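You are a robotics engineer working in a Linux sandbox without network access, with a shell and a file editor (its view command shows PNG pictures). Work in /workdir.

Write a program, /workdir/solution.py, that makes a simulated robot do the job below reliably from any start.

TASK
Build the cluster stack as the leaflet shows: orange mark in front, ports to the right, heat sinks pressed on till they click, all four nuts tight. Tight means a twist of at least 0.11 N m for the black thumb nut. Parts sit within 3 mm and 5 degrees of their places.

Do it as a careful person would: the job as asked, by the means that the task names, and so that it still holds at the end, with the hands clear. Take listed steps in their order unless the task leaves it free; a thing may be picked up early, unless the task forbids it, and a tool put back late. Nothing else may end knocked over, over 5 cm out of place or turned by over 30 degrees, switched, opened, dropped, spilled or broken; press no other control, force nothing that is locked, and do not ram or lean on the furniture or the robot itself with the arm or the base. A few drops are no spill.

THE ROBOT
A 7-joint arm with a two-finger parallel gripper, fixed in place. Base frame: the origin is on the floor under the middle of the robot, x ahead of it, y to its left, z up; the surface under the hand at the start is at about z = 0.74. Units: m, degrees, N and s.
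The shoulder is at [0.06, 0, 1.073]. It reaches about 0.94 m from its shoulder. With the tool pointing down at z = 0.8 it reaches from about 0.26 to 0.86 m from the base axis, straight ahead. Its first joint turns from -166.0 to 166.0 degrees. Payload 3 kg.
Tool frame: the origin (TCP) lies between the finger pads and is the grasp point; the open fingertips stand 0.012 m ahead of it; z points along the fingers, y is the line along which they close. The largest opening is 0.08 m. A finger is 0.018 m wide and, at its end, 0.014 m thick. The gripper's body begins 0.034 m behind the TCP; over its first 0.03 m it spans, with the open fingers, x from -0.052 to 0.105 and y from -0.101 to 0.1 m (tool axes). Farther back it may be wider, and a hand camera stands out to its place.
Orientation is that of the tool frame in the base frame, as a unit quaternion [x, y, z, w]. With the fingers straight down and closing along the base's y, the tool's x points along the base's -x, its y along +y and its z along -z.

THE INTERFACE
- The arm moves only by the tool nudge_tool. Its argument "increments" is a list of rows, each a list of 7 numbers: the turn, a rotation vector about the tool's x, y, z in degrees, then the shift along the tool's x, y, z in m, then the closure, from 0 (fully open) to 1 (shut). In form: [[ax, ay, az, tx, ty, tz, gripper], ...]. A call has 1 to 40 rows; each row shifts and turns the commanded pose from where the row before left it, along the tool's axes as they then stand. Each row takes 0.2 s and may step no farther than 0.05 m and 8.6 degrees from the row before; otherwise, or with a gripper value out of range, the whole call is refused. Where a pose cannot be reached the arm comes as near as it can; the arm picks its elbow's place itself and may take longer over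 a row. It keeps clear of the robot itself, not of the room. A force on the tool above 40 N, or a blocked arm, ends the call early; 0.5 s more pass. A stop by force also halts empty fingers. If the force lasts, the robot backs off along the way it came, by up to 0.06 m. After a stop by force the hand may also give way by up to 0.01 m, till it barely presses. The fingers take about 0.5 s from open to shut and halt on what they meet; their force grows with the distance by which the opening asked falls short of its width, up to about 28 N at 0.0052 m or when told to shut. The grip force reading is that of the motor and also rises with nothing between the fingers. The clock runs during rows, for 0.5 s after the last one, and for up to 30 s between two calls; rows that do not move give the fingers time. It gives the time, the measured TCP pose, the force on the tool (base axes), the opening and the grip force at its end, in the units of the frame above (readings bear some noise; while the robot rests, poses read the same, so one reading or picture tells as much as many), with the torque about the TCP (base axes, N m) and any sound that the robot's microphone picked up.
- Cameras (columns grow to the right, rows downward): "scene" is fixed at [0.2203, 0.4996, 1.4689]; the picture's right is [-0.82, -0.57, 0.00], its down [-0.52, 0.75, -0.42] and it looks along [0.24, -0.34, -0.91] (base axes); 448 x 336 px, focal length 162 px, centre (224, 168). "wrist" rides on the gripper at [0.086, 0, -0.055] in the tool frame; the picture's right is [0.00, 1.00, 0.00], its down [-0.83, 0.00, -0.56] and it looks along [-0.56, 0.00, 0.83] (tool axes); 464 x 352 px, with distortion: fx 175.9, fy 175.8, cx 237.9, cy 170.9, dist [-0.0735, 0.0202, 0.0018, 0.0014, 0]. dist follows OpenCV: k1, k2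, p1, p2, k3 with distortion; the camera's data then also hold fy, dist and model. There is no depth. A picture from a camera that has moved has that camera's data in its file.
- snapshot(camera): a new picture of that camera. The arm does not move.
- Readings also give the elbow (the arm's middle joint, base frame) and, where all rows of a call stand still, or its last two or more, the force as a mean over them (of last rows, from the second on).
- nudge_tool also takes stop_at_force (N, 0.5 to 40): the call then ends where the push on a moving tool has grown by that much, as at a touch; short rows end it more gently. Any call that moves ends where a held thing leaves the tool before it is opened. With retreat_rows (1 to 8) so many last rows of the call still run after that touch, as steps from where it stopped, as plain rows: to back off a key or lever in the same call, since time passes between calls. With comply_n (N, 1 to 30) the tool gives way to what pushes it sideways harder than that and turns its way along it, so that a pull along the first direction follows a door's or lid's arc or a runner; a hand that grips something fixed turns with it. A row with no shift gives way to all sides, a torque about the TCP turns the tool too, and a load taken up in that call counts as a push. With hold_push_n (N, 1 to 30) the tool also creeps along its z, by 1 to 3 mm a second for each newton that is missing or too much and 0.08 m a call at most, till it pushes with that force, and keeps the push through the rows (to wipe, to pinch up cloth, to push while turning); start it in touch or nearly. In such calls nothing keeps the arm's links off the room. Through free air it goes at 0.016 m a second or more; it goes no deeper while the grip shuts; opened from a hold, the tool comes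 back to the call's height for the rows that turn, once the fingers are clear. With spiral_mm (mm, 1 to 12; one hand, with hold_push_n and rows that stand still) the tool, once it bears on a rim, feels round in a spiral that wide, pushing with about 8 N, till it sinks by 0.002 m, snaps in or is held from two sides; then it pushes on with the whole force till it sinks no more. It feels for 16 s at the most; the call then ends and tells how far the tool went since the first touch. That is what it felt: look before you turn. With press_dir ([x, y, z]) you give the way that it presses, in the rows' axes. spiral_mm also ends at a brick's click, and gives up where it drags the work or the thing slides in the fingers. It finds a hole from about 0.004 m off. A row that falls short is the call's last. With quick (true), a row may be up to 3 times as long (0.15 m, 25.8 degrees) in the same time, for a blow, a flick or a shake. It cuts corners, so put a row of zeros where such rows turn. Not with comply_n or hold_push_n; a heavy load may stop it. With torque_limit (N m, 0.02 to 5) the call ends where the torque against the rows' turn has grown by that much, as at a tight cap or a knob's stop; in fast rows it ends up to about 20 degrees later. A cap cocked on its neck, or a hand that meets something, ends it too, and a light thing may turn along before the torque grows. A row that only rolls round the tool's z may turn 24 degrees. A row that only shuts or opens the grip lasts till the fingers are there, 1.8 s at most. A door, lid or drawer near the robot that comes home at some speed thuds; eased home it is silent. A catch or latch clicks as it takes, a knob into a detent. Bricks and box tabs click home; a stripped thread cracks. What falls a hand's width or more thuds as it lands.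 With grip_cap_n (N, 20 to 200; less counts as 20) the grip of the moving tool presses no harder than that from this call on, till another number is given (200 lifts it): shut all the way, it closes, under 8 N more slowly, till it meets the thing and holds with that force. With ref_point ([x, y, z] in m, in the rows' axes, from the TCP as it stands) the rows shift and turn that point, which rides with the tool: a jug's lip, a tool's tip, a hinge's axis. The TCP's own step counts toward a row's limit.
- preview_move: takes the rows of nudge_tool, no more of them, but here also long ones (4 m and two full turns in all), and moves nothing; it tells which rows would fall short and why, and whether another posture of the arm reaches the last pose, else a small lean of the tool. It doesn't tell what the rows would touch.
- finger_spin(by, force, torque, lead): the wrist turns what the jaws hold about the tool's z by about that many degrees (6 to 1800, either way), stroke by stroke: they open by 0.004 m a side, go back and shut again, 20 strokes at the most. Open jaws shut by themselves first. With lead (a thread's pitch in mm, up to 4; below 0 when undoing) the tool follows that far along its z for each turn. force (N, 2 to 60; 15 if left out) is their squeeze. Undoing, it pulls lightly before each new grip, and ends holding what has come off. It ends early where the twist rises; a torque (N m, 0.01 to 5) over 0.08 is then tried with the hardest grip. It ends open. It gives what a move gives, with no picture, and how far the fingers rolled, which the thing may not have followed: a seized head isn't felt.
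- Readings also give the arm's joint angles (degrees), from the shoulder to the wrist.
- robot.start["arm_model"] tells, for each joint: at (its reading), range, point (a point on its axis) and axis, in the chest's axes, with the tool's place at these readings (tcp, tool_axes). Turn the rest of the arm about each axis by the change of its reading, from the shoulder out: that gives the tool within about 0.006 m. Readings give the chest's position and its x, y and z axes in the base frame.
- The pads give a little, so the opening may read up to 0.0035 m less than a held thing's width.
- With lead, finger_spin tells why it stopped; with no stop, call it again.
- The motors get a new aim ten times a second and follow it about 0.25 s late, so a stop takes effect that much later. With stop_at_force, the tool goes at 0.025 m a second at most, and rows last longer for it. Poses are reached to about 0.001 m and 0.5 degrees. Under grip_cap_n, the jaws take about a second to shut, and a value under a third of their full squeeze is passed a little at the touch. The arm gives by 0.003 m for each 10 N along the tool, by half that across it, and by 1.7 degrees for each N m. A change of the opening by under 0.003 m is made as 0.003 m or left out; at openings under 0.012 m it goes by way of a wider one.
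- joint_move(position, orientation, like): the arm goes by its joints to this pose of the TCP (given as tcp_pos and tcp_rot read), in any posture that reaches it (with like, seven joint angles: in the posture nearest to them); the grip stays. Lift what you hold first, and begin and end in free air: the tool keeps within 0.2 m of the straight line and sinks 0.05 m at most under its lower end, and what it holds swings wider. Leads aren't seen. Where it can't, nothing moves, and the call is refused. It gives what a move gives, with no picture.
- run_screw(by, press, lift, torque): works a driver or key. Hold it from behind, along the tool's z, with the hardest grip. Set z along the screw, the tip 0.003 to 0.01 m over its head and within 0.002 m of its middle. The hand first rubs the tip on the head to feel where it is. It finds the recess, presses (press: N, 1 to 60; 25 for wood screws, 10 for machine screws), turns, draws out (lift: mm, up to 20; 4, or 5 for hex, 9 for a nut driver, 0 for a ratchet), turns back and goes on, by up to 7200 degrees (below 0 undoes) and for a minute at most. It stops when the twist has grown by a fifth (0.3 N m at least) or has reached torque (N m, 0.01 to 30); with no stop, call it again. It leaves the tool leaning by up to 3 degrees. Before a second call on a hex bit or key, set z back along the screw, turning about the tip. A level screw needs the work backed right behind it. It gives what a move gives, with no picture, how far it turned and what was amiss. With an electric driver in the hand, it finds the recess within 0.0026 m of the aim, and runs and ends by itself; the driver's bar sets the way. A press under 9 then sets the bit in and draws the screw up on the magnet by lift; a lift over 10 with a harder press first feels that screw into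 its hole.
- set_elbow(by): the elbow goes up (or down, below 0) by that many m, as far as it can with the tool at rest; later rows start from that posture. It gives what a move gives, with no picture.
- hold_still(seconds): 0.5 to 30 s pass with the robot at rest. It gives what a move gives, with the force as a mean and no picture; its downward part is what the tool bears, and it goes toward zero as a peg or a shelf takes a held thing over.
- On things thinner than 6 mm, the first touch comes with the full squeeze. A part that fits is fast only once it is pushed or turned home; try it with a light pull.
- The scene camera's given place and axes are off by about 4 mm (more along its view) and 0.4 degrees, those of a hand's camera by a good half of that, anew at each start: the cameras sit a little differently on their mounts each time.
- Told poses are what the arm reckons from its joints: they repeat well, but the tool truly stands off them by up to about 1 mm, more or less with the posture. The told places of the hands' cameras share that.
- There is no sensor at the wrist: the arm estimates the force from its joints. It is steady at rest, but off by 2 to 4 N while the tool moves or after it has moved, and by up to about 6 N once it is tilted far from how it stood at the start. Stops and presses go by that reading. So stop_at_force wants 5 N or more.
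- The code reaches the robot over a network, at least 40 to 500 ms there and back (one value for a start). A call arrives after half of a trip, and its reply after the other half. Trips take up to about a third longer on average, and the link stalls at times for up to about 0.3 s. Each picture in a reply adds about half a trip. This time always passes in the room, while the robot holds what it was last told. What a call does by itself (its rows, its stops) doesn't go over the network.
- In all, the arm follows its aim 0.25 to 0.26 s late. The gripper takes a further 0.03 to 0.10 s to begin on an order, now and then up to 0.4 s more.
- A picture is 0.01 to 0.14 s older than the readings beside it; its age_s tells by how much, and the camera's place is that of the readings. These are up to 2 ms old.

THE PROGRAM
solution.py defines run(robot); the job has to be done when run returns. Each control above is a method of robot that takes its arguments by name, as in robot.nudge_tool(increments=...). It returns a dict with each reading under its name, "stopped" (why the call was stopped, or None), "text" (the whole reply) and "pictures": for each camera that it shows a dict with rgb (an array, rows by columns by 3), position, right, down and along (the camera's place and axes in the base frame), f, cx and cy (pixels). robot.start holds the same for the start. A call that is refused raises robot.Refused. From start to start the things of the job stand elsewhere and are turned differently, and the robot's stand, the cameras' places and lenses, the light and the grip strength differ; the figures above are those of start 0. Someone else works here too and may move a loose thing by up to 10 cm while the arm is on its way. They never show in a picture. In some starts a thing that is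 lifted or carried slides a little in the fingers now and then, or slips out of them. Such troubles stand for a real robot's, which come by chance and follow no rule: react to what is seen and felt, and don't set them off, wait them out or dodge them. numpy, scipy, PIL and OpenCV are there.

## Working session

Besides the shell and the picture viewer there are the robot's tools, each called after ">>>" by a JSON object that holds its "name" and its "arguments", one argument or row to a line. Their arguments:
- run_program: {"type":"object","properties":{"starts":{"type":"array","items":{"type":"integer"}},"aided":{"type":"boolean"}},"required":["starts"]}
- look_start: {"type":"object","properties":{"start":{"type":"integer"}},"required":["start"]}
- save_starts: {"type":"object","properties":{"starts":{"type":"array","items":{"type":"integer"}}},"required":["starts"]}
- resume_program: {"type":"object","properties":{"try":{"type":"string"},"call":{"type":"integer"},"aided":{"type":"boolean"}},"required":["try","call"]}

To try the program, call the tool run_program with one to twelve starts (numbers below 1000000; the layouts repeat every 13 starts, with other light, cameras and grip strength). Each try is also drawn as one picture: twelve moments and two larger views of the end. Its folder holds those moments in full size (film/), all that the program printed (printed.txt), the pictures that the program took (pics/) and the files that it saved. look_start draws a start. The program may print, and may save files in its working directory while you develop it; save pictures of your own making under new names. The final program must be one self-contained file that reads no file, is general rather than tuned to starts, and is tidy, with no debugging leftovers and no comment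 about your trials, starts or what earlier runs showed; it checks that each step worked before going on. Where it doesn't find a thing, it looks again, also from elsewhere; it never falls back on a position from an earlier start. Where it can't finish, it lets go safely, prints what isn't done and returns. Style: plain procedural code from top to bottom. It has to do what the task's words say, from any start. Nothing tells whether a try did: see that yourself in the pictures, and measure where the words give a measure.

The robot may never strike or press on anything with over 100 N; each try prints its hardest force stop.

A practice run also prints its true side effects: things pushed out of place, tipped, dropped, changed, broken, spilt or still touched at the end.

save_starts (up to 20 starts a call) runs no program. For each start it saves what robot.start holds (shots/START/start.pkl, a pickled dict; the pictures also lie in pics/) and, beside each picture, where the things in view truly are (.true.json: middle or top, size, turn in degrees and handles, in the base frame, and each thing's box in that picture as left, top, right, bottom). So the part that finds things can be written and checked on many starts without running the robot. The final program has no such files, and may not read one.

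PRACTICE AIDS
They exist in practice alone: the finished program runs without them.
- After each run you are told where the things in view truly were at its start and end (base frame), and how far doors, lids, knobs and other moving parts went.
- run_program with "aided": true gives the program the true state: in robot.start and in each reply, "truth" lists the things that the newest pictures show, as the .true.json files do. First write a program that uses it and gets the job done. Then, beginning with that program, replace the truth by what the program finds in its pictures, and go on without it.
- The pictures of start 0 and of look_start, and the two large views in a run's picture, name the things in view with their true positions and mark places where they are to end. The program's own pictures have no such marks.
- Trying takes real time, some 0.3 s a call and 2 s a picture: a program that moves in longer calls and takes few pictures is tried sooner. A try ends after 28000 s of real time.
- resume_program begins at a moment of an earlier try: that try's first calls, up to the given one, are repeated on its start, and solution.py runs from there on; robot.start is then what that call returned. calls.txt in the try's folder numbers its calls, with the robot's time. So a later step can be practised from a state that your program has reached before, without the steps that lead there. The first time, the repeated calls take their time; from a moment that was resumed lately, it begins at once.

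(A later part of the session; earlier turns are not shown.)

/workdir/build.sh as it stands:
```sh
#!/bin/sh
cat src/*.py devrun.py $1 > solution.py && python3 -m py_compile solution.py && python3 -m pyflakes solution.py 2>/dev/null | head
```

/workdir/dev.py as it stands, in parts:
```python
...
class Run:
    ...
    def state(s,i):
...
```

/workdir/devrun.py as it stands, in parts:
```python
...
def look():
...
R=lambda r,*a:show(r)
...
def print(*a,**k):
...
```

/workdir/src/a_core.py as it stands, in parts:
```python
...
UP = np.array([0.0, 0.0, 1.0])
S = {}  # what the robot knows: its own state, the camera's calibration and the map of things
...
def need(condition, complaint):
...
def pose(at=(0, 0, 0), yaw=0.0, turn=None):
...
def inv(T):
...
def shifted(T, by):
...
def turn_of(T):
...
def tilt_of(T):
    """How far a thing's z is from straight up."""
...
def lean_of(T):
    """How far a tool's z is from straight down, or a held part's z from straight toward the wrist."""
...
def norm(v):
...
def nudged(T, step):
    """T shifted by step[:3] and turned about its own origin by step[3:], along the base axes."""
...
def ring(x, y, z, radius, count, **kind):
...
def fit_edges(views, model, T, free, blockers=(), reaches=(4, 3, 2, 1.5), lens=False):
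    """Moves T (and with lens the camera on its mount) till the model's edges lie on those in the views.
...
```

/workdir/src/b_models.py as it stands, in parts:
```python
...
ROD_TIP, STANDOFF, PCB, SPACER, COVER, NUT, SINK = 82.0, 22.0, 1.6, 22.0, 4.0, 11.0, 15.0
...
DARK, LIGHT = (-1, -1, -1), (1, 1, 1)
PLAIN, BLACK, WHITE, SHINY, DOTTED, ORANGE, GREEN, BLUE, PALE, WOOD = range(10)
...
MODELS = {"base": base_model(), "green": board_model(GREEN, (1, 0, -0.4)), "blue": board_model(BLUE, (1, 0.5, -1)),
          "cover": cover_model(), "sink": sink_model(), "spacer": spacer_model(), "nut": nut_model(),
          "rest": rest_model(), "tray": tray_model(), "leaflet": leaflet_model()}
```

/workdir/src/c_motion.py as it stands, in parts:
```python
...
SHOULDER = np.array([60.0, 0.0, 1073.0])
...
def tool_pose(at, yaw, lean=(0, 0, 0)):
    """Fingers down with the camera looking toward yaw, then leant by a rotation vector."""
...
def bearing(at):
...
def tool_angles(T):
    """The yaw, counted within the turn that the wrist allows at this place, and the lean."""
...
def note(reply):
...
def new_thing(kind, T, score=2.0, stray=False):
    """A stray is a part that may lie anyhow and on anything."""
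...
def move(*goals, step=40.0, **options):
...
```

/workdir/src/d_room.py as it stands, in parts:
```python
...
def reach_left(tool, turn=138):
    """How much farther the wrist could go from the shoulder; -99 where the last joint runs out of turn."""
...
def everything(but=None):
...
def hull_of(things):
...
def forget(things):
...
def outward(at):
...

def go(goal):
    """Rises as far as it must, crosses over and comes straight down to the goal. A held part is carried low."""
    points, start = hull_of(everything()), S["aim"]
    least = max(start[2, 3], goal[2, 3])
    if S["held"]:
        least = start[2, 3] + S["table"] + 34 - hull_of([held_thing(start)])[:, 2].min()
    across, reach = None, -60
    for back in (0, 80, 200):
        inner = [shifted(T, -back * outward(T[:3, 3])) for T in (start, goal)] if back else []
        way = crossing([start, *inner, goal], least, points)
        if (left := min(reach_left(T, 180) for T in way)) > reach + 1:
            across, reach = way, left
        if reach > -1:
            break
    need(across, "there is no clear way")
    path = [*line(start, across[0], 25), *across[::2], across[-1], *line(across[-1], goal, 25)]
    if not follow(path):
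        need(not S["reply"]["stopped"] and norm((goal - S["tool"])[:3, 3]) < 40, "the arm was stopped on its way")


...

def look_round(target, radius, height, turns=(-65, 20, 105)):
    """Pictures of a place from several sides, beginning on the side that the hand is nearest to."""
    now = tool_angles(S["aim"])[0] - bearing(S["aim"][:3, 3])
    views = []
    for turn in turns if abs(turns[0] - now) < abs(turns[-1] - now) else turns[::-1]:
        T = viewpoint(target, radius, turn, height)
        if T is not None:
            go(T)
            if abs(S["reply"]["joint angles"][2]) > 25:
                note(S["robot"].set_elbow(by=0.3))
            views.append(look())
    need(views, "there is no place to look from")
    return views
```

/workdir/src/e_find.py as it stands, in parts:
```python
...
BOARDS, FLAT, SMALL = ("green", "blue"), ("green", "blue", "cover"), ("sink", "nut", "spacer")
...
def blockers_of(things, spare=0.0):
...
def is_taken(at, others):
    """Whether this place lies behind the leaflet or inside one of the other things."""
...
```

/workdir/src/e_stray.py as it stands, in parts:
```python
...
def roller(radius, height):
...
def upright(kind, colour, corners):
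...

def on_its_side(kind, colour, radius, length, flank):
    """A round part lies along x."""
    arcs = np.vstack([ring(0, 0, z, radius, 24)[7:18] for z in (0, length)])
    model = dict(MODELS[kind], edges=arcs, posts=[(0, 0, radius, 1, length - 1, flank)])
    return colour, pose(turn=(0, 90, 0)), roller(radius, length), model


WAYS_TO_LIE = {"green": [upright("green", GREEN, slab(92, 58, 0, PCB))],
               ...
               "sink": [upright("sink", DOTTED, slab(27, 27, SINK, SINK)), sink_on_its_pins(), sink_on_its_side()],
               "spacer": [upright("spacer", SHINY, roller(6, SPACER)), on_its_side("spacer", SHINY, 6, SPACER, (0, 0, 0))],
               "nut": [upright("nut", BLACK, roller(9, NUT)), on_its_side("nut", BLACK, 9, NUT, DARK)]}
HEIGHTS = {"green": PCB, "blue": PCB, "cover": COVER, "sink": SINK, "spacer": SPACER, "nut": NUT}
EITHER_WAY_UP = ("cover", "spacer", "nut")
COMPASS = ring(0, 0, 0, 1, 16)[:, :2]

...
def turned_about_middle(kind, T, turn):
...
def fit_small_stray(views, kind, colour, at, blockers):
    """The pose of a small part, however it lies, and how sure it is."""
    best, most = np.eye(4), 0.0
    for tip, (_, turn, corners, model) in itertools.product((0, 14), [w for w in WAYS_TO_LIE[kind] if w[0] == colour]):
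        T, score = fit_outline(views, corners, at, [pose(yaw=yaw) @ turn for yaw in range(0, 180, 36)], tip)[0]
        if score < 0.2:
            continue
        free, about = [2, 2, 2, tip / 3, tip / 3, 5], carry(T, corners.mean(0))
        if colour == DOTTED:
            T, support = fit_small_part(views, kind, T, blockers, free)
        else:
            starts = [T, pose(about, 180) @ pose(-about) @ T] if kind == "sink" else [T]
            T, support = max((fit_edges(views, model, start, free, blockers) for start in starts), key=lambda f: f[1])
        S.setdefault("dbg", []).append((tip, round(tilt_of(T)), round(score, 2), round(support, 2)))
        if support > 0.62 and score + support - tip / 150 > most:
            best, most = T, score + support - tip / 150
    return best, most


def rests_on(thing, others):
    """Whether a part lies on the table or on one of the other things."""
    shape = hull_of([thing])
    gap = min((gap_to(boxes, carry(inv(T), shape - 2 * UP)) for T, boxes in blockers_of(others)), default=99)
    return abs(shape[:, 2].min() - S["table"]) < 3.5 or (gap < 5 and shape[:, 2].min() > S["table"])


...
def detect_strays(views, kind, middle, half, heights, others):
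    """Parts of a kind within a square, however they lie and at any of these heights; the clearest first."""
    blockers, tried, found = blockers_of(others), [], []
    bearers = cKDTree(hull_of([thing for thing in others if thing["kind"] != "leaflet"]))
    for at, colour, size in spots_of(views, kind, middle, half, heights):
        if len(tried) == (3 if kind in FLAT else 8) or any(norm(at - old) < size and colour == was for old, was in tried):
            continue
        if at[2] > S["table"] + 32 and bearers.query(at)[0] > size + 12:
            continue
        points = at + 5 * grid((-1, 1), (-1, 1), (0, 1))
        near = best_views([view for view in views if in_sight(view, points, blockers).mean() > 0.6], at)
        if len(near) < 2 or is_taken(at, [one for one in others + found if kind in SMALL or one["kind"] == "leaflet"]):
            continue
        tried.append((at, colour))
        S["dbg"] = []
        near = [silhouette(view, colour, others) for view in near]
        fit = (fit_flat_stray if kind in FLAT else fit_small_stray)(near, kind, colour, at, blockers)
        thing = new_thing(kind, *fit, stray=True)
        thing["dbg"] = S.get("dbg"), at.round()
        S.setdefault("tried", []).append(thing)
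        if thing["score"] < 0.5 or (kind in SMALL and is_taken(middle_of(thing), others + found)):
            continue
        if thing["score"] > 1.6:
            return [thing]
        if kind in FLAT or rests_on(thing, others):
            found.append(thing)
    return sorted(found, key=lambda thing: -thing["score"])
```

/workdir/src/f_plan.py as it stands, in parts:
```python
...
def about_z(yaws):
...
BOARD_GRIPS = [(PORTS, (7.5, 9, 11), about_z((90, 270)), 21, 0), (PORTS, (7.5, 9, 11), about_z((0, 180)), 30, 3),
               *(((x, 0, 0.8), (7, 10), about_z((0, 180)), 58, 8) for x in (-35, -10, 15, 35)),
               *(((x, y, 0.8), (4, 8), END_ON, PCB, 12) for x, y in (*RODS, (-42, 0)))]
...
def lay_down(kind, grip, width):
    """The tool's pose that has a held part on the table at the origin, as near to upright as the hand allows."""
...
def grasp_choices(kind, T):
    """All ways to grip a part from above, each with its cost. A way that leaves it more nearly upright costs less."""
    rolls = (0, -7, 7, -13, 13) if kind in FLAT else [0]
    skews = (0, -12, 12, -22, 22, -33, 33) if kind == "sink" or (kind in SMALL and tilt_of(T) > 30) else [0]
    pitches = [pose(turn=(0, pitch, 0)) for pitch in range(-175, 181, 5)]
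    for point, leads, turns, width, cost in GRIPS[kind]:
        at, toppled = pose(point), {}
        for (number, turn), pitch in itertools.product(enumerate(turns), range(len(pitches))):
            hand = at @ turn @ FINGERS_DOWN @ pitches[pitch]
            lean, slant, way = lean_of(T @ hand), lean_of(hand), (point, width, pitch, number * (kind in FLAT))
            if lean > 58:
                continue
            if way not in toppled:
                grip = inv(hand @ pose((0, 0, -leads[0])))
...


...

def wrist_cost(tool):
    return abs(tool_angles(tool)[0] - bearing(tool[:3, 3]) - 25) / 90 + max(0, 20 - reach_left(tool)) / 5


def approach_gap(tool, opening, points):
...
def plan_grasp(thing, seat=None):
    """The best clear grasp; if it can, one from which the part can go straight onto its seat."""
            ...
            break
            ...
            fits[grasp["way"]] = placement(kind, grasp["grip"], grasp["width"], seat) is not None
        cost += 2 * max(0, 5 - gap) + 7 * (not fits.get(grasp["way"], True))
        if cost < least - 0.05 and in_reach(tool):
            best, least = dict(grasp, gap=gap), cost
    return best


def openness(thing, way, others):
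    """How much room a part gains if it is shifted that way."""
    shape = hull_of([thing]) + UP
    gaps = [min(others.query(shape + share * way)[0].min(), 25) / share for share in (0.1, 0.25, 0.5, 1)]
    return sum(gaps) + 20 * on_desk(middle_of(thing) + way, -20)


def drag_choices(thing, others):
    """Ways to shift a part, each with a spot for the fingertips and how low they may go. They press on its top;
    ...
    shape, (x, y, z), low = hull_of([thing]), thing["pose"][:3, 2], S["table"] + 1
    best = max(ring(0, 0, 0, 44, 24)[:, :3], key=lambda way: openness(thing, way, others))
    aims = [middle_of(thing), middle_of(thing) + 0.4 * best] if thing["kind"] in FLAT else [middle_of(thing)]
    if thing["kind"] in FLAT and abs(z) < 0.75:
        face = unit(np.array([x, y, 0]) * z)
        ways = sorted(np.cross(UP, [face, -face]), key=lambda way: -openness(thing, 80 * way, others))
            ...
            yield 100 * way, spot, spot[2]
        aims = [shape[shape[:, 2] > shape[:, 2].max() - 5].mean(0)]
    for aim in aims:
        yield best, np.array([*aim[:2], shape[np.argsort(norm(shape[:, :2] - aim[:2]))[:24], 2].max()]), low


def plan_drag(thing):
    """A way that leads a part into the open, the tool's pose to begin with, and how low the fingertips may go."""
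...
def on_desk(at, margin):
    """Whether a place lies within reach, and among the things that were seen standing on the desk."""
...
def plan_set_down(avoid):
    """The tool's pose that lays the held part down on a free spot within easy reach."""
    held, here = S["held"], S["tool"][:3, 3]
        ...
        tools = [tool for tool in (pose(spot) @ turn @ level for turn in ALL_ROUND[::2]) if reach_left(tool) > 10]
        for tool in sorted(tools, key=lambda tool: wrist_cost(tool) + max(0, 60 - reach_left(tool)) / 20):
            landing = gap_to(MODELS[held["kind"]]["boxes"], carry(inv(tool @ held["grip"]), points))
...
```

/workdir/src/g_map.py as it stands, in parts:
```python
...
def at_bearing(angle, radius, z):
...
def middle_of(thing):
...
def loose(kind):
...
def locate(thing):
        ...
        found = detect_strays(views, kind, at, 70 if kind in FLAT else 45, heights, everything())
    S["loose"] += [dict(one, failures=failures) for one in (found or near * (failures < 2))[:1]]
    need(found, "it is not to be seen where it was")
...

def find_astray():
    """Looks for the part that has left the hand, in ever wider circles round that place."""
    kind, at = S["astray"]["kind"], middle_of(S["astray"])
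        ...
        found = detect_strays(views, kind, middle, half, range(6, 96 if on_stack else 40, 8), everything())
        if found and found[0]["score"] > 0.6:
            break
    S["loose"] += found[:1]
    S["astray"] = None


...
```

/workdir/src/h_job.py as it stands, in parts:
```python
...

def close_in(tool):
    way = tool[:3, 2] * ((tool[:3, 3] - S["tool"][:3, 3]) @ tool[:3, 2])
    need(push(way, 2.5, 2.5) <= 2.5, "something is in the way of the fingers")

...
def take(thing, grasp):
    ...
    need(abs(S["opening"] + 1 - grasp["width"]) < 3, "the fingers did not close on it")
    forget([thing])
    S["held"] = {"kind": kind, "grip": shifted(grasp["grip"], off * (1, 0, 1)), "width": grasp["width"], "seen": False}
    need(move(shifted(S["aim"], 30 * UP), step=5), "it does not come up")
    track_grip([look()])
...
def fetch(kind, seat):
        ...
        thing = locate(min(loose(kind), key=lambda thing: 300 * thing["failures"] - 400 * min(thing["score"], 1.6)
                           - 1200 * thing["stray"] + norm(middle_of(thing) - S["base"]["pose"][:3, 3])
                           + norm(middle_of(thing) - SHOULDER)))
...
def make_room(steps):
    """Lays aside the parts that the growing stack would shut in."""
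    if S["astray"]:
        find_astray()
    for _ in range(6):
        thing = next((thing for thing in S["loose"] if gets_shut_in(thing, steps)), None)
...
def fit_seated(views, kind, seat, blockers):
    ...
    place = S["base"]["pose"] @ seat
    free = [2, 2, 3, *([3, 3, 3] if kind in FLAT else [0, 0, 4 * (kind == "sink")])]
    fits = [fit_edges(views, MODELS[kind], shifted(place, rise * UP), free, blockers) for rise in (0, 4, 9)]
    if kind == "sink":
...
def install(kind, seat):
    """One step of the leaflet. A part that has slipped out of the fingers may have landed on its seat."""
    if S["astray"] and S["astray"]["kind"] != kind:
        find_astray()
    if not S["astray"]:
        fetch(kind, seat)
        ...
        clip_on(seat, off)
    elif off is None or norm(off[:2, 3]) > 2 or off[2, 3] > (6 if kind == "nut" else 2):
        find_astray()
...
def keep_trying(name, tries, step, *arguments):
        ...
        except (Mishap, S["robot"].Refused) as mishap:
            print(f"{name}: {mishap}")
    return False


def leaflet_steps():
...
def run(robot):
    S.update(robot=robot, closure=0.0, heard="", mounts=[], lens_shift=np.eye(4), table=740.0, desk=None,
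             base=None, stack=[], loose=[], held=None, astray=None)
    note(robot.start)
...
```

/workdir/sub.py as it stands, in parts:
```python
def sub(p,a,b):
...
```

```bash
cd /workdir
cat > solution.py <<'E'
import numpy as np
from scipy.spatial.transform import Rotation as R
def show(t,r): print(t,np.round(r['tcp_pos'],3),np.round(R.from_quat(r['tcp_rot']).as_matrix()[:,2],2),r['joint angles'],r['elbow'],r['stopped'],r['text'][:300].replace('\n',' | ') if 'reach' in r['text'] else '')
def run(robot):
    show('start',robot.start)
    print(robot.start['text'][:900])
    print([ (j['range']) for j in robot.start.get('arm_model',{}).get('joints',[])] if isinstance(robot.start.get('arm_model'),dict) else robot.start.get('arm_model'))
    r=robot.set_elbow(by=0.3); show('elbow',r)
    r=robot.nudge_tool(increments=[[0,0,0,0,0,-0.02,.7]]*8); show('up',r)
    r=robot.set_elbow(by=0.3); show('elbow',r)
    try:
        r=robot.joint_move(position=[0.2,0.45,1.06],orientation=list(map(float,(R.from_euler('z',72,degrees=True)*R.from_euler('y',180,degrees=True)).as_quat())),like=[72,-20,0,130,0,60,0]); show('jm',r)
    except robot.Refused as e: print('refused',e)
E
```

```text
(no output)
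```

>>> {"name": "resume_program", "arguments": {
  "try": "028_start49",
  "call": 262
}}

```text
start 49: the program ran to its end; ended at 436 s after 4 calls; force stops 0; side effects: none; picture: runs/029_start49/film.png
truly, at the start (base frame, m): cluster base middle [0.37, 0.413, 0.781], turned 107.0 degrees; green node board middle [0.707, 0.617, 0.757], turned -129.0 degrees; white spacer middle [0.361, 0.56, 0.751], turned -97.0 degrees; white spacer middle [0.279, 0.487, 0.751], turned 156.0 degrees; white spacer middle [0.177, 0.453, 0.751], turned -149.0 degrees; blue node board middle [0.268, 0.641, 0.762], turned 147.0 degrees; white spacer middle [0.27, 0.357, 0.751], turned 152.0 degrees; white spacer middle [0.262, 0.562, 0.751], turned 15.0 degrees; white spacer middle [0.203, 0.485, 0.751], turned -170.0 degrees; white spacer middle [0.482, 0.574, 0.751], turned 84.0 degrees; vented cover middle [0.443, 0.636, 0.758], turned 3.0 degrees; clip-on heat sink middle [0.629, 0.488, 0.747], turned 29.0 degrees; clip-on heat sink middle [0.676, 0.569, 0.747], turned 14.0 degrees; grey tray middle [0.02, 0.525, 0.752], turned 0.0 degrees
truly, at the end (base frame, m): cluster base middle [0.37, 0.413, 0.781], turned 107.0 degrees; green node board middle [0.371, 0.414, 0.771], turned 107.0 degrees; white spacer middle [0.361, 0.56, 0.751], turned -97.0 degrees; white spacer middle [0.195, 0.545, 0.751], turned 62.0 degrees; white spacer middle [0.563, 0.511, 0.751], turned -61.0 degrees; white spacer middle [0.177, 0.453, 0.751], turned -149.0 degrees; blue node board middle [0.268, 0.641, 0.762], turned 147.0 degrees; white spacer middle [0.338, 0.445, 0.775], turned 160.0 degrees; white spacer middle [0.262, 0.562, 0.751], turned 15.0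 degrees; white spacer middle [0.203, 0.485, 0.751], turned -170.0 degrees; white spacer middle [0.482, 0.574, 0.751], turned 84.0 degrees; vented cover middle [0.443, 0.636, 0.758], turned 3.0 degrees; clip-on heat sink middle [0.375, 0.406, 0.771], turned 107.0 degrees; clip-on heat sink middle [0.676, 0.569, 0.747], turned 14.0 degrees; black thumb nut middle [0.49, 0.458, 0.745], turned 37.0 degrees; black thumb nut middle [0.513, 0.361, 0.745], turned 34.0 degrees
start [0.184 0.472 0.82 ] [-0.07  0.14 -0.99] [74.0, 35.1, -4.3, 107.3, -163.7, -32.5, 72.3] [0.1349, 0.2369, 1.2841] None t: 429.0 | tcp_pos: [0.1839, 0.4715, 0.8195] | tcp_rot: [0.988, -0.131, -0.042, -0.064] | ft_force: [0.4, -0.4, 0.6] | ft_torque: [0.06, -0.04, 0.06] | width: 0.0186 | grip_force: 0.0 | joint angles: [74.0, 35.1, -4.3, 107.3, -163.7, -32.5, 72.3] | elbow: [0.1349, 0.2369, 1.2841] | out of reach, approached as far as 
t: 429.0
tcp_pos: [0.1839, 0.4715, 0.8195]
tcp_rot: [0.988, -0.131, -0.042, -0.064]
ft_force: [0.4, -0.4, 0.6]
ft_torque: [0.06, -0.04, 0.06]
width: 0.0186
grip_force: 0.0
joint angles: [74.0, 35.1, -4.3, 107.3, -163.7, -32.5, 72.3]
elbow: [0.1349, 0.2369, 1.2841]
out of reach, approached as far as the arm can: row 12 (row 12: joint 5, 6 at its end (1 is at the shoulder); short by 0.002 m and 3.0 degrees)
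joints allow a turn about the tool's z of: [50.0, -280.0]
chest position: [-0.0001, -0.0, 1.0729]
chest axes: [[1.0, 0.0001, 0.0], [-0.0001, 1.0, 0.0], [0.0, 0.0, 1.0]]
[]
elbow [0.184 0.471 0.819] [-0.07  0.14 -0.99] [74.0, 35.1, -4.4, 107.3, -163.7, -32.6, 72.4] [0.1351, 0.2381, 1.284] None t: 429.9 | tcp_pos: [0.1841, 0.4714, 0.8193] | tcp_rot: [0.988, -0.132, -0.042, -0.063] | ft_force: [0.8, -0.6, 0.4] | ft_torque: [0.05, -0.02, 0.04] | width: 0.0186 | grip_force: 0.0 | joint angles: [74.0, 35.1, -4.4, 107.3, -163.7, -32.6, 72.4] | elbow: [0.1351, 0.2381, 1.284] | out of reach, approached as far as t
up [0.184 0.469 0.828] [-0.06  0.14 -0.99] [74.2, 33.7, -4.7, 108.1, -163.7, -33.0, 72.4] [0.133, 0.2329, 1.29] None t: 430.7 | tcp_pos: [0.1843, 0.4691, 0.8283] | tcp_rot: [0.988, -0.132, -0.041, -0.065] | ft_force: [-0.6, -0.5, 2.0] | ft_torque: [0.05, -0.08, -0.08] | width: 0.0237 | grip_force: 0.1 | joint angles: [74.2, 33.7, -4.7, 108.1, -163.7, -33.0, 72.4] | elbow: [0.133, 0.2329, 1.29] | out of reach, approached as far as t
elbow [0.184 0.469 0.828] [-0.06  0.14 -0.99] [74.2, 33.7, -4.7, 108.2, -163.7, -32.9, 72.4] [0.133, 0.2329, 1.29] None t: 431.5 | tcp_pos: [0.1842, 0.4689, 0.8281] | tcp_rot: [0.988, -0.132, -0.041, -0.065] | ft_force: [-1.1, -0.6, 1.4] | ft_torque: [0.14, -0.12, -0.1] | width: 0.0237 | grip_force: 0.0 | joint angles: [74.2, 33.7, -4.7, 108.2, -163.7, -32.9, 72.4] | elbow: [0.133, 0.2329, 1.29] | out of reach, approached as far as th
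jm [0.2  0.45 1.06] [-0. -0. -1.] [70.0, -12.3, 2.6, 134.0, 0.9, 58.3, -0.1] [0.061, 0.0141, 1.3991] None
```

```bash
cd /workdir && cat > q.py <<'E'
import re,glob,numpy as np,collections
R=collections.defaultdict(list)
for f in sorted(glob.glob('runs/02[78]_start*/log.txt')):
    for l in open(f):
        if 'detect_strays ->' in l:
            for m in re.finditer(r'STRAY (\w+) \[([^\]]*)\] y\S+ t(\S+) s(\S+) \|true d\[([^\]]*)\] t(\d+)',l):
                d=np.array(m[5].split(),float); R[m[1],np.linalg.norm(d[:2])<5,round(float(m[3])/90)*90].append(float(m[4]))
for k in sorted(R): print(k,len(R[k]),np.round(np.percentile(R[k],[0,10,50,90,100]),2))
E
python3 q.py
```

```text
('blue', np.True_, 0) 4 [1.65 1.66 1.7  1.9  1.97]
('cover', np.True_, 0) 6 [1.31 1.42 1.64 1.87 1.87]
('green', np.False_, 0) 6 [0.54 0.57 0.84 0.85 0.86]
('green', np.False_, 90) 3 [0.52 0.52 0.53 0.55 0.55]
('green', np.True_, 0) 5 [1.54 1.54 1.63 1.64 1.64]
('green', np.True_, 180) 12 [0.65 0.65 0.75 0.89 0.9 ]
('nut', np.False_, 0) 3 [0.83 0.84 0.87 0.96 0.98]
('nut', np.False_, 90) 32 [0.76 0.86 0.97 1.06 1.37]
('nut', np.False_, 180) 1 [0.81 0.81 0.81 0.81 0.81]
('nut', np.True_, 0) 28 [1.18 1.22 1.35 1.48 1.84]
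('sink', np.True_, 0) 3 [1.54 1.6  1.83 1.83 1.83]
('sink', np.True_, 90) 5 [1.76 1.77 1.81 1.82 1.83]
('sink', np.True_, 180) 4 [1.83 1.86 1.95 1.98 1.98]
('spacer', np.False_, 90) 6 [0.92 0.96 1.16 1.61 1.65]
('spacer', np.False_, 180) 2 [1.19 1.19 1.2  1.22 1.22]
('spacer', np.True_, 0) 2 [1.46 1.49 1.61 1.73 1.76]
('spacer', np.True_, 90) 35 [1.38 1.62 1.72 1.8  1.9 ]
```

```bash
cd /workdir && cat > nutt.py <<'E'
from dev import *
def flipped(r=6.2,h=2): return dict(MODELS['nut'],edges=np.vstack([ring(0,0,h,9,32,wall=h-NUT),ring(0,0,0,r,20),ring(0,0,0,2,10,colour=DARK)]),posts=[(0,0,9,h+1.5,NUT-1.5,DARK)])
def test(r,idx,at):
    r.state(idx[-1]); V=[r[i] for i in idx]; out=[]
    T=pose((*at[:2],S['table']))
    for free in ([2,2,.3,0,0,0],[2,2,2,0,0,0]):
        a,sa=fit_edges(V,MODELS['nut'],T,free,(),(3,2,1.5))
        b,sb=fit_edges(V,flipped(),turned_about_middle('nut',T,(180,0,0)),free,(),(3,2,1.5))
        out+=['up %.2f z%.1f fl %.2f z%.1f |'%(sa,a[2,3]-S['table'],sb,b[2,3]-S['table']-11)]
    return ' '.join(out)
for st in (46,47,48,52):
    r=Run(28,st); i=0
    while i<len(r.V)-3:
        if r.V[i]['tag'].endswith('locate') and r.V[i+2]['tag'].endswith('locate'):
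            aim=r.V[i+1]['tool'][:3,3]
            L=[t for k in (0,1,2) for t in r.V[i+k]['truth'] or [] if 'nut' in t['name'] and t['centre'][2]<.75 and norm(np.array(t['centre'][:2])*1000-aim[:2])<25]
            if L: print(st,i,L[0]['tilt'],test(r,[i,i+1,i+2],np.array(L[0]['centre'])*1000))
            i+=3
        else: i+=1
E
python3 nutt.py | head -60
```

```text
46 257 0 up 0.93 z0.0 fl 0.54 z0.4 | up 0.94 z0.1 fl 0.59 z1.5 |
46 273 0 up 0.87 z0.0 fl 0.54 z0.3 | up 0.87 z-0.0 fl 0.57 z1.5 |
46 287 0 up 0.87 z-0.1 fl 0.58 z0.4 | up 0.86 z-0.2 fl 0.59 z1.3 |
46 298 0 up 0.88 z0.0 fl 0.55 z0.3 | up 0.88 z0.0 fl 0.63 z1.6 |
46 311 0 up 0.89 z0.0 fl 0.56 z0.3 | up 0.90 z0.1 fl 0.59 z1.6 |
47 295 0 up 0.89 z-0.1 fl 0.67 z0.2 | up 0.87 z-0.2 fl 0.65 z1.2 |
47 310 0 up 0.92 z-0.1 fl 0.68 z0.3 | up 0.92 z-0.2 fl 0.70 z1.1 |
47 326 0 up 0.85 z-0.1 fl 0.67 z0.3 | up 0.85 z-0.2 fl 0.67 z1.3 |
47 362 0 up 0.88 z-0.0 fl 0.67 z0.3 | up 0.88 z-0.0 fl 0.63 z1.4 |
47 375 180 up 0.61 z-0.3 fl 0.70 z0.1 | up 0.76 z-2.0 fl 0.72 z0.5 |
47 385 180 up 0.61 z-0.3 fl 0.78 z-0.0 | up 0.73 z-2.0 fl 0.76 z0.2 |
47 399 180 up 0.64 z-0.3 fl 0.77 z0.0 | up 0.74 z-2.1 fl 0.79 z0.1 |
47 415 180 up 0.61 z-0.2 fl 0.80 z0.0 | up 0.77 z-2.1 fl 0.77 z0.2 |
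47 422 180 up 0.64 z-0.3 fl 0.82 z0.0 | up 0.74 z-1.9 fl 0.84 z0.2 |
47 430 180 up 0.64 z-0.3 fl 0.79 z0.0 | up 0.71 z-1.5 fl 0.80 z0.2 |
47 447 180 up 0.66 z-0.3 fl 0.82 z-0.0 | up 0.83 z-1.6 fl 0.83 z0.2 |
47 456 180 up 0.67 z-0.2 fl 0.78 z-0.0 | up 0.76 z-2.0 fl 0.80 z0.0 |
47 475 180 up 0.70 z-0.2 fl 0.80 z0.1 | up 0.72 z-1.4 fl 0.77 z0.5 |
47 483 180 up 0.66 z-0.3 fl 0.81 z0.1 | up 0.76 z-1.9 fl 0.82 z0.4 |
47 498 180 up 0.69 z-0.3 fl 0.73 z0.1 | up 0.65 z-1.4 fl 0.76 z0.3 |
47 506 180 up 0.69 z-0.3 fl 0.77 z0.0 | up 0.77 z-1.8 fl 0.75 z0.1 |
47 515 180 up 0.71 z-0.3 fl 0.81 z0.1 | up 0.69 z-1.3 fl 0.79 z0.6 |
48 306 0 up 0.87 z-0.2 fl 0.61 z0.2 | up 0.86 z-0.6 fl 0.55 z1.3 |
48 319 0 up 0.88 z-0.2 fl 0.59 z0.2 | up 0.89 z-0.5 fl 0.60 z1.2 |
48 328 0 up 0.85 z-0.2 fl 0.59 z0.3 | up 0.87 z-0.8 fl 0.60 z0.8 |
48 341 180 up 0.61 z-0.3 fl 0.68 z0.0 | up 0.65 z-2.1 fl 0.67 z0.1 |
48 485 180 up 0.56 z-0.3 fl 0.66 z-0.1 | up 0.66 z-2.5 fl 0.65 z-0.4 |
52 305 0 up 0.86 z-0.1 fl 0.64 z0.2 | up 0.84 z-0.3 fl 0.63 z1.1 |
52 317 0 up 0.89 z-0.1 fl 0.59 z0.3 | up 0.90 z-0.2 fl 0.60 z1.2 |
52 330 0 up 0.92 z-0.1 fl 0.65 z0.3 | up 0.90 z-0.5 fl 0.66 z1.0 |
52 342 0 up 0.92 z-0.1 fl 0.67 z0.2 | up 0.92 z-0.2 fl 0.65 z1.2 |
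```

```bash
cd /workdir && cat sub.py && cat > ed.py <<'E'
from sub import sub
# skews, leads, set-down yaw, wrist cost, failed grasps
sub('f_plan.py','''(0, -12, 12, -22, 22, -33, 33) if kind == "sink" or (kind in SMALL and tilt_of(T) > 30) else [0]''','''(0, -12, 12) if kind == "sink" or (kind in SMALL and 30 < tilt_of(T) < 150) else [0]''')
sub('f_plan.py','''(((x, 0, 0.8), (7, 10), about_z((0, 180)), 58, 8)''','''(((x, 0, 0.8), (3, 7, 10), about_z((0, 180)), 58, 6)''')
sub('f_plan.py','''def wrist_cost(tool):
    return abs(tool_angles(tool)[0] - bearing(tool[:3, 3]) - 25) / 90 + max(0, 20 - reach_left(tool)) / 5
''','''def wrist_cost(tool, turn=25):
    """The wrist is best turned by turn, not at the end of its reach, and not bent outward where the arm is folded."""
    reach, bent = reach_left(tool), np.degrees(np.arcsin(tool[:3, 2] @ outward(tool[:3, 3])))
    return (abs(tool_angles(tool)[0] - bearing(tool[:3, 3]) - turn) / 90 + max(0, 20 - reach) / 5
            + max(0, bent + reach / 10 - 45) / 6)
''')
sub('f_plan.py','''key=lambda tool: wrist_cost(tool) + max(0, 60 - reach_left(tool)) / 20):''','''key=lambda tool: wrist_cost(tool, -35) + max(0, 60 - reach_left(tool)) / 20):''')
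sub('f_plan.py','''    """The tool's pose that lays the held part down on a free spot within easy reach."""''','''    """The tool's pose that lays the held part down on a free spot within easy reach, turned so that the hand can
    take it again either way round."""''')
sub('f_plan.py','''        cost += 2 * max(0, 5 - gap) + 7 * (not fits.get(grasp["way"], True))
''','''        cost += 2 * max(0, 5 - gap) + 7 * (not fits.get(grasp["way"], True))
        cost += 5 * sum(norm((old - tool)[:3, 3]) < 15 and norm(turn_of(inv(old) @ tool)) < 18 for old in S["misses"])
''')
sub('h_job.py','''    close_in(tool)
    look()
    off =''','''    S["misses"].append(tool)
    close_in(tool)
    look()
    off =''')
sub('h_job.py','''    forget([thing])
    S["held"] =''','''    forget([thing])
    S["misses"] = []
    S["held"] =''')
sub('h_job.py','''base=None, stack=[], loose=[], held=None, astray=None)''','''base=None, stack=[], loose=[], held=None, astray=None, misses=[], mishaps=0)''')
sub('h_job.py','''            print(f"{name}: {mishap}")
''','''            print(f"{name}: {mishap}")
            S["mishaps"] += 1
''')
# looks differ after a mishap
sub('d_room.py','''def look_round(target, radius, height, turns=(-65, 20, 105)):
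    """Pictures of a place from several sides, beginning on the side that the hand is nearest to."""
    now = tool_angles(S["aim"])[0] - bearing(S["aim"][:3, 3])
    views = []
''','''def look_round(target, radius, height):
    """Pictures of a place from three sides, the nearest first. After each mishap they are other sides."""
    turns = np.array([-65, 20, 105]) + (0, 25, -15, 45)[S["mishaps"] % 4]
    now, views = tool_angles(S["aim"])[0] - bearing(S["aim"][:3, 3]), []
''')
# wrist that has turned over
sub('d_room.py','''def go(goal):
    """Rises as far as it must, crosses over and comes straight down to the goal. A held part is carried low."""
    points, start''','''def unwind_wrist():
    """After a far lean the wrist may come back the wrong way round. High over the desk its joints set it right."""
    at = S["tool"][:3, 3]
    rise = max(0, S["table"] + 230 - at[2])
    move(nudged(S["aim"], np.array([0, 0, rise, *(rise / 8 * np.cross(outward(at), UP))])), step=15)
    goal = tool_pose(at_bearing(bearing(at), 500, S["table"] + 300), bearing(at))
    note(S["robot"].joint_move(position=(goal[:3, 3] / 1000).tolist(), like=[float(bearing(at)), -10, 0, 130, 0, 60, 0],
                               orientation=Rotation.from_matrix(goal[:3, :3]).as_quat().tolist()))
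    S["aim"] = S["tool"]


def go(goal):
    """Rises as far as it must, crosses over and comes straight down to the goal. A held part is carried low."""
    if abs(S["reply"]["joint angles"][4]) > 100:
        unwind_wrist()
    points, start''')
sub('d_room.py','''        need(not S["reply"]["stopped"] and norm((goal - S["tool"])[:3, 3]) < 40, "the arm was stopped on its way")''','''        near = norm((goal - S["tool"])[:3, 3]) < 40 and abs(S["reply"]["joint angles"][4]) < 155
        need(near and not S["reply"]["stopped"], "the arm was stopped on its way")''')
# nuts
sub('e_stray.py','''def on_its_side(kind, colour, radius, length, flank):
    """A round part lies along x."""
    arcs = np.vstack([ring(0, 0, z, radius, 24)[7:18] for z in (0, length)])
    model = dict(MODELS[kind], edges=arcs, posts=[(0, 0, radius, 1, length - 1, flank)])
    return colour, pose(turn=(0, 90, 0)), roller(radius, length), model

''','''def on_its_side(kind, colour, flank, *rims):
    """A round part lies along x. Its rims are given as height and radius; its body lies between the first two."""
    (low, radius), (high, _) = rims[:2]
    arcs = np.vstack([ring(0, 0, z, size, 24)[7:18] for z, size in rims])
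    model = dict(MODELS[kind], edges=arcs, posts=[(0, 0, radius, low + 1, high - 1, flank)])
    return colour, pose(turn=(0, 90, 0)), roller(radius, high - low) + low * UP, model


def nut_on_its_head():
    """It shows the collar that is to bear on the cover."""
    edges = [ring(0, 0, 2, 9, 32, wall=2 - NUT), ring(0, 0, 0, 6.2, 20), ring(0, 0, 0, 2, 10, colour=DARK)]
    model = dict(MODELS["nut"], edges=np.vstack(edges), posts=[(0, 0, 9, 3.5, NUT - 1.5, DARK)])
    return BLACK, pose(turn=(180, 0, 0)), roller(9, NUT - 2) + 2 * UP, model

''')
sub('e_stray.py','''               "spacer": [upright("spacer", SHINY, roller(6, SPACER)), on_its_side("spacer", SHINY, 6, SPACER, (0, 0, 0))],
               "nut": [upright("nut", BLACK, roller(9, NUT)), on_its_side("nut", BLACK, 9, NUT, DARK)]}''','''               "spacer": [upright("spacer", SHINY, roller(6, SPACER)),
                          on_its_side("spacer", SHINY, (0, 0, 0), (0, 6), (SPACER, 6))],
               "nut": [upright("nut", BLACK, roller(9, NUT)), nut_on_its_head(),
                       on_its_side("nut", BLACK, DARK, (2, 9), (NUT, 9), (0, 6.2))]}''')
sub('e_stray.py','''EITHER_WAY_UP = ("cover", "spacer", "nut")''','''EITHER_WAY_UP = ("cover", "spacer")''')
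sub('e_stray.py','''[T, pose(about, 180) @ pose(-about) @ T] if kind == "sink" else [T]''','''[T] if kind == "spacer" else [T, pose(about, 180) @ pose(-about) @ T]''')
sub('e_stray.py','''def rests_on(''','''def tell_nut_side(views, thing, blockers):
    """A nut that lies flat may be either way up."""
    T = turned_about_middle("nut", thing["pose"], (180, 0, 0)) if tilt_of(thing["pose"]) > 90 else thing["pose"]
    T, support = fit_edges(views, MODELS["nut"], T, [2, 2, 1.5, 0, 0, 0], blockers, (3, 2, 1.5))
    over = shifted(turned_about_middle("nut", T, (180, 0, 0)), 1.5 * UP)
    over, other = fit_edges(views, nut_on_its_head()[3], over, [2, 2, 1.5, 0, 0, 0], blockers, (3, 2, 1.5))
    if other > support - 0.1:
        return dict(thing, pose=over, stray=True)
    return dict(thing, pose=T) if thing["stray"] else thing


def rests_on(''')
sub('e_stray.py','''        if thing["score"] < 0.5 or (kind in SMALL and is_taken(middle_of(thing), others + found)):''','''        if thing["score"] < SURE[kind in FLAT][0] or (kind in SMALL and is_taken(middle_of(thing), others + found)):''')
sub('e_stray.py','''COMPASS = ring''','''SURE = {True: (0.5, 0.6), False: (1.12, 1.3)}  # by whether it is flat: the least score of a find, and of a sure one
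COMPASS = ring''')
sub('g_map.py','''    S["loose"] += [dict(one, failures=failures) for one''','''    if found and kind == "nut" and abs(found[0]["pose"][2, 2]) > 0.8:
        found = [tell_nut_side(views, found[0], blockers_of(everything()))]
    S["loose"] += [dict(one, failures=failures) for one''')
sub('g_map.py','''    """Looks for the part that has left the hand, in ever wider circles round that place."""''','''    """Looks for the part that has left the hand, in ever wider circles round that place. If it is not found, it is
    given one more try."""''')
sub('g_map.py','''        if found and found[0]["score"] > 0.6:
            break
    S["loose"] += found[:1]
    S["astray"] = None
''','''        if found and found[0]["score"] > SURE[kind in FLAT][1]:
            break
    S["loose"] += found[:1]
    S["astray"] = None if found or S["astray"]["failures"] else dict(S["astray"], failures=1)
''')
sub('h_job.py','''    free = [2, 2, 3, *([3, 3, 3] if kind in FLAT else [0, 0, 4 * (kind == "sink")])]
''','''    free = {"sink": [2, 2, 3, 0, 0, 4], "spacer": [1, 1, 3, 0, 0, 0], "nut": [0.5, 0.5, 3, 0, 0, 0]}.get(kind, [3] * 6)
''')
sub('h_job.py','''norm(off[:2, 3]) > 2 or off[2, 3] > (6 if kind == "nut" else 2):''','''norm(off[:2, 3]) > 3 or off[2, 3] > (6 if kind == "nut" else 2.5):''')
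sub('h_job.py','''    if S["astray"] and S["astray"]["kind"] != kind:
        find_astray()
''','''    while S["astray"] and S["astray"]["kind"] != kind:
        find_astray()
''')
sub('h_job.py','''    if S["astray"]:
        find_astray()
    for _ in range(6):''','''    while S["astray"]:
        find_astray()
    for _ in range(6):''')
E
python3 ed.py && sh build.sh
```

```text
def sub(p,a,b):
    p='/workdir/src/'+p if '/' not in p else p
    s=open(p).read(); assert s.count(a)==1,(p,a,s.count(a)); open(p,'w').write(s.replace(a,b))
```

```bash
cd /workdir && python3 - <<'E'
from sub import sub
sub('h_job.py','- 1200 * thing["stray"]','- 700 * thing["stray"]')
E
cat > q.py <<'E'
from dev import *
r=Run(28,43); r.state(166); S['misses']=[]
in_reach=lambda T:True
import dev; dev.in_reach=in_reach
th=loose('blue')[0]
pts=hull_of(everything(but=th))
for way,spot,low in drag_choices(th,cKDTree(pts)):
    print(way,spot,low)
    for lean in (0,15,30,40):
        tools=[tool_pose(spot,yaw,axis)@pose((0,0,-12)) for yaw in range(0,360,15) for axis in ring(0,0,0,lean,8 if lean else 1)[:,:3]]
        ok=[T for T in tools if reach_left(T)>8]
        print(lean,len(ok),max(map(reach_left,tools)),max([min(approach_gap(shifted(T,t*way),0,pts) for t in (0,.5,1)) for T in ok],default=None))
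for o in everything(but=th):
    print(o['kind'],round(cKDTree(hull_of([o])).query(hull_of([th]))[0].min(),1),end='; ')
E
python3 q.py
```

```text
[44.  0.  0.] [925.64 -82.46 757.46] 741.0
0 0 -70.49979723865874 None
15 0 -22.0519364673778 None
30 18 12.046246633489432 -3.571080906840251
40 18 24.527257076819296 -3.656634544355711
[44.  0.  0.] [943.24 -82.46 760.97] 741.0
0 0 -87.47864166786303 None
15 0 -38.73144887085732 None
30 0 -4.144114600080798 None
40 18 8.770939123237099 -3.2109825375496257
leaflet 37.0; cover 2.8; rest 0.2; sink 77.6; nut 173.4; nut 284.5; spacer 0.1; spacer 98.8; spacer 147.6; spacer 221.3; spacer 324.4; base 206.3; green 227.8; sink 257.8; spacer 230.7; spacer 263.4; spacer 301.3; spacer 273.1; 
```

```bash
cd /workdir && cat > ed.py <<'E'
from sub import sub
sub('f_plan.py','''    """How much room a part gains if it is shifted that way."""
    shape = hull_of([thing]) + UP
    gaps = [min(others.query(shape + share * way)[0].min(), 25) / share for share in (0.1, 0.25, 0.5, 1)]
    return sum(gaps) + 20 * on_desk(middle_of(thing) + way, -20)
''','''    """How much room and reach a part gains if it is shifted that way."""
    shape, end = hull_of([thing]) + UP, middle_of(thing) + way
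    gaps = [min(others.query(shape + share * way)[0].min(), 25) / share for share in (0.1, 0.25, 0.5, 1)]
    return sum(gaps) + 20 * on_desk(end, -20) - 2 * max(0, norm(end[:2] - SHOULDER[:2]) - 780)
''')
sub('f_plan.py','''    best = max(ring(0, 0, 0, 44, 24)[:, :3], key=lambda way: openness(thing, way, others))
    aims = [middle_of(thing), middle_of(thing) + 0.4 * best] if thing["kind"] in FLAT else [middle_of(thing)]
    if thing["kind"] in FLAT and abs(z) < 0.75:
''','''    aim, shares = middle_of(thing), (0, 0.4) if thing["kind"] in FLAT else [0]
    if thing["kind"] in FLAT and abs(z) < 0.75:
''')
sub('f_plan.py','''        aims = [shape[shape[:, 2] > shape[:, 2].max() - 5].mean(0)]
    for aim in aims:
        yield best, np.array([*aim[:2], shape[np.argsort(norm(shape[:, :2] - aim[:2]))[:24], 2].max()]), low
''','''        aim, shares = shape[shape[:, 2] > shape[:, 2].max() - 5].mean(0), [0]
    ways = sorted(ring(0, 0, 0, 44, 24)[:, :3], key=lambda way: -openness(thing, way, others))
    for way, share in itertools.product(ways[:6], shares):
        spot = (aim + share * way)[:2]
        yield way, np.array([*spot, shape[np.argsort(norm(shape[:, :2] - spot))[:24], 2].max()]), low
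''')
E
python3 ed.py; cat > q.py <<'E'
import dev
from dev import *
r=Run(28,43); r.state(166); S['misses']=[]
dev.in_reach=lambda T:True
th=loose('blue')[0]
t=time.time(); w,T,l=plan_drag(th); print(w,T[:3,3],lean_of(T),reach_left(T),time.time()-t)
r=Run(28,47); r.state(385); S['misses']=[]
V=r[385:388]
th=[t for t in loose('nut')][-1]; print(th)
th=tell_nut_side(V,th,[]); print(th); S['loose']=[t for t in S['loose'] if t['kind']!='nut']+[th]
S['stack']=S['stack']; t=time.time()
g=plan_grasp(th,leaflet_steps()[-1][1]); print(time.time()-t,{k:g[k] for k in('lead','width','cost','gap','skew')},lean_of(g['tool']),lean_of(g['grip']),g['grip'][:3,3])
L=lay_down('nut',g['grip'],g['width']); print(lean_of(L),tilt_of(L@g['grip']))
th2=new_thing('nut',pose((600,150,749))@pose(turn=(0,90,0)),stray=True); S['loose'][-1]=th2
g=plan_grasp(th2,leaflet_steps()[-1][1]); print({k:g[k] for k in('lead','width','cost','gap','skew')},lean_of(g['tool']),lean_of(g['grip']),g['grip'][:3,3])
L=lay_down('nut',g['grip'],g['width']); print(lean_of(L),tilt_of(L@g['grip']))
E
python3 q.py
```

```text
[-44.   0.   0.] [902.04 -82.46 775.65] 30.0 30.90373205967512 0.17547869682312012
{'kind': 'nut', 'pose': array([[  0.49,  -0.87,   0.  , 628.37],
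       [  0.87,   0.49,   0.  , 127.95],
       [  0.  ,   0.  ,   1.  , 740.  ],
       [  0.  ,   0.  ,   0.  ,   1.  ]]), 'score': 2.0, 'stray': False, 'failures': 0}
{'kind': 'nut', 'pose': array([[  0.49,   0.87,   0.  , 629.44],
       [  0.87,  -0.49,  -0.  , 128.08],
       [  0.  ,   0.  ,  -1.  , 751.19],
       [  0.  ,   0.  ,   0.  ,   1.  ]]), 'score': 2.0, 'stray': True, 'failures': 0}
0.36845922470092773 {'lead': 8, 'width': 18, 'cost': np.float64(41.4535417599843), 'gap': 15, 'skew': 0} 20.0 160.0 [-1.32  0.    4.38]
50.0 109.99999999999997
{'lead': 8, 'width': 18, 'cost': np.float64(9.249999999999998), 'gap': 15, 'skew': 0} 24.99999999999997 64.99999999999997 [-6.34  0.   10.96]
50.0 14.999999999999996
```

```bash
cd /workdir && sh build.sh
```

```text
(no output)
```

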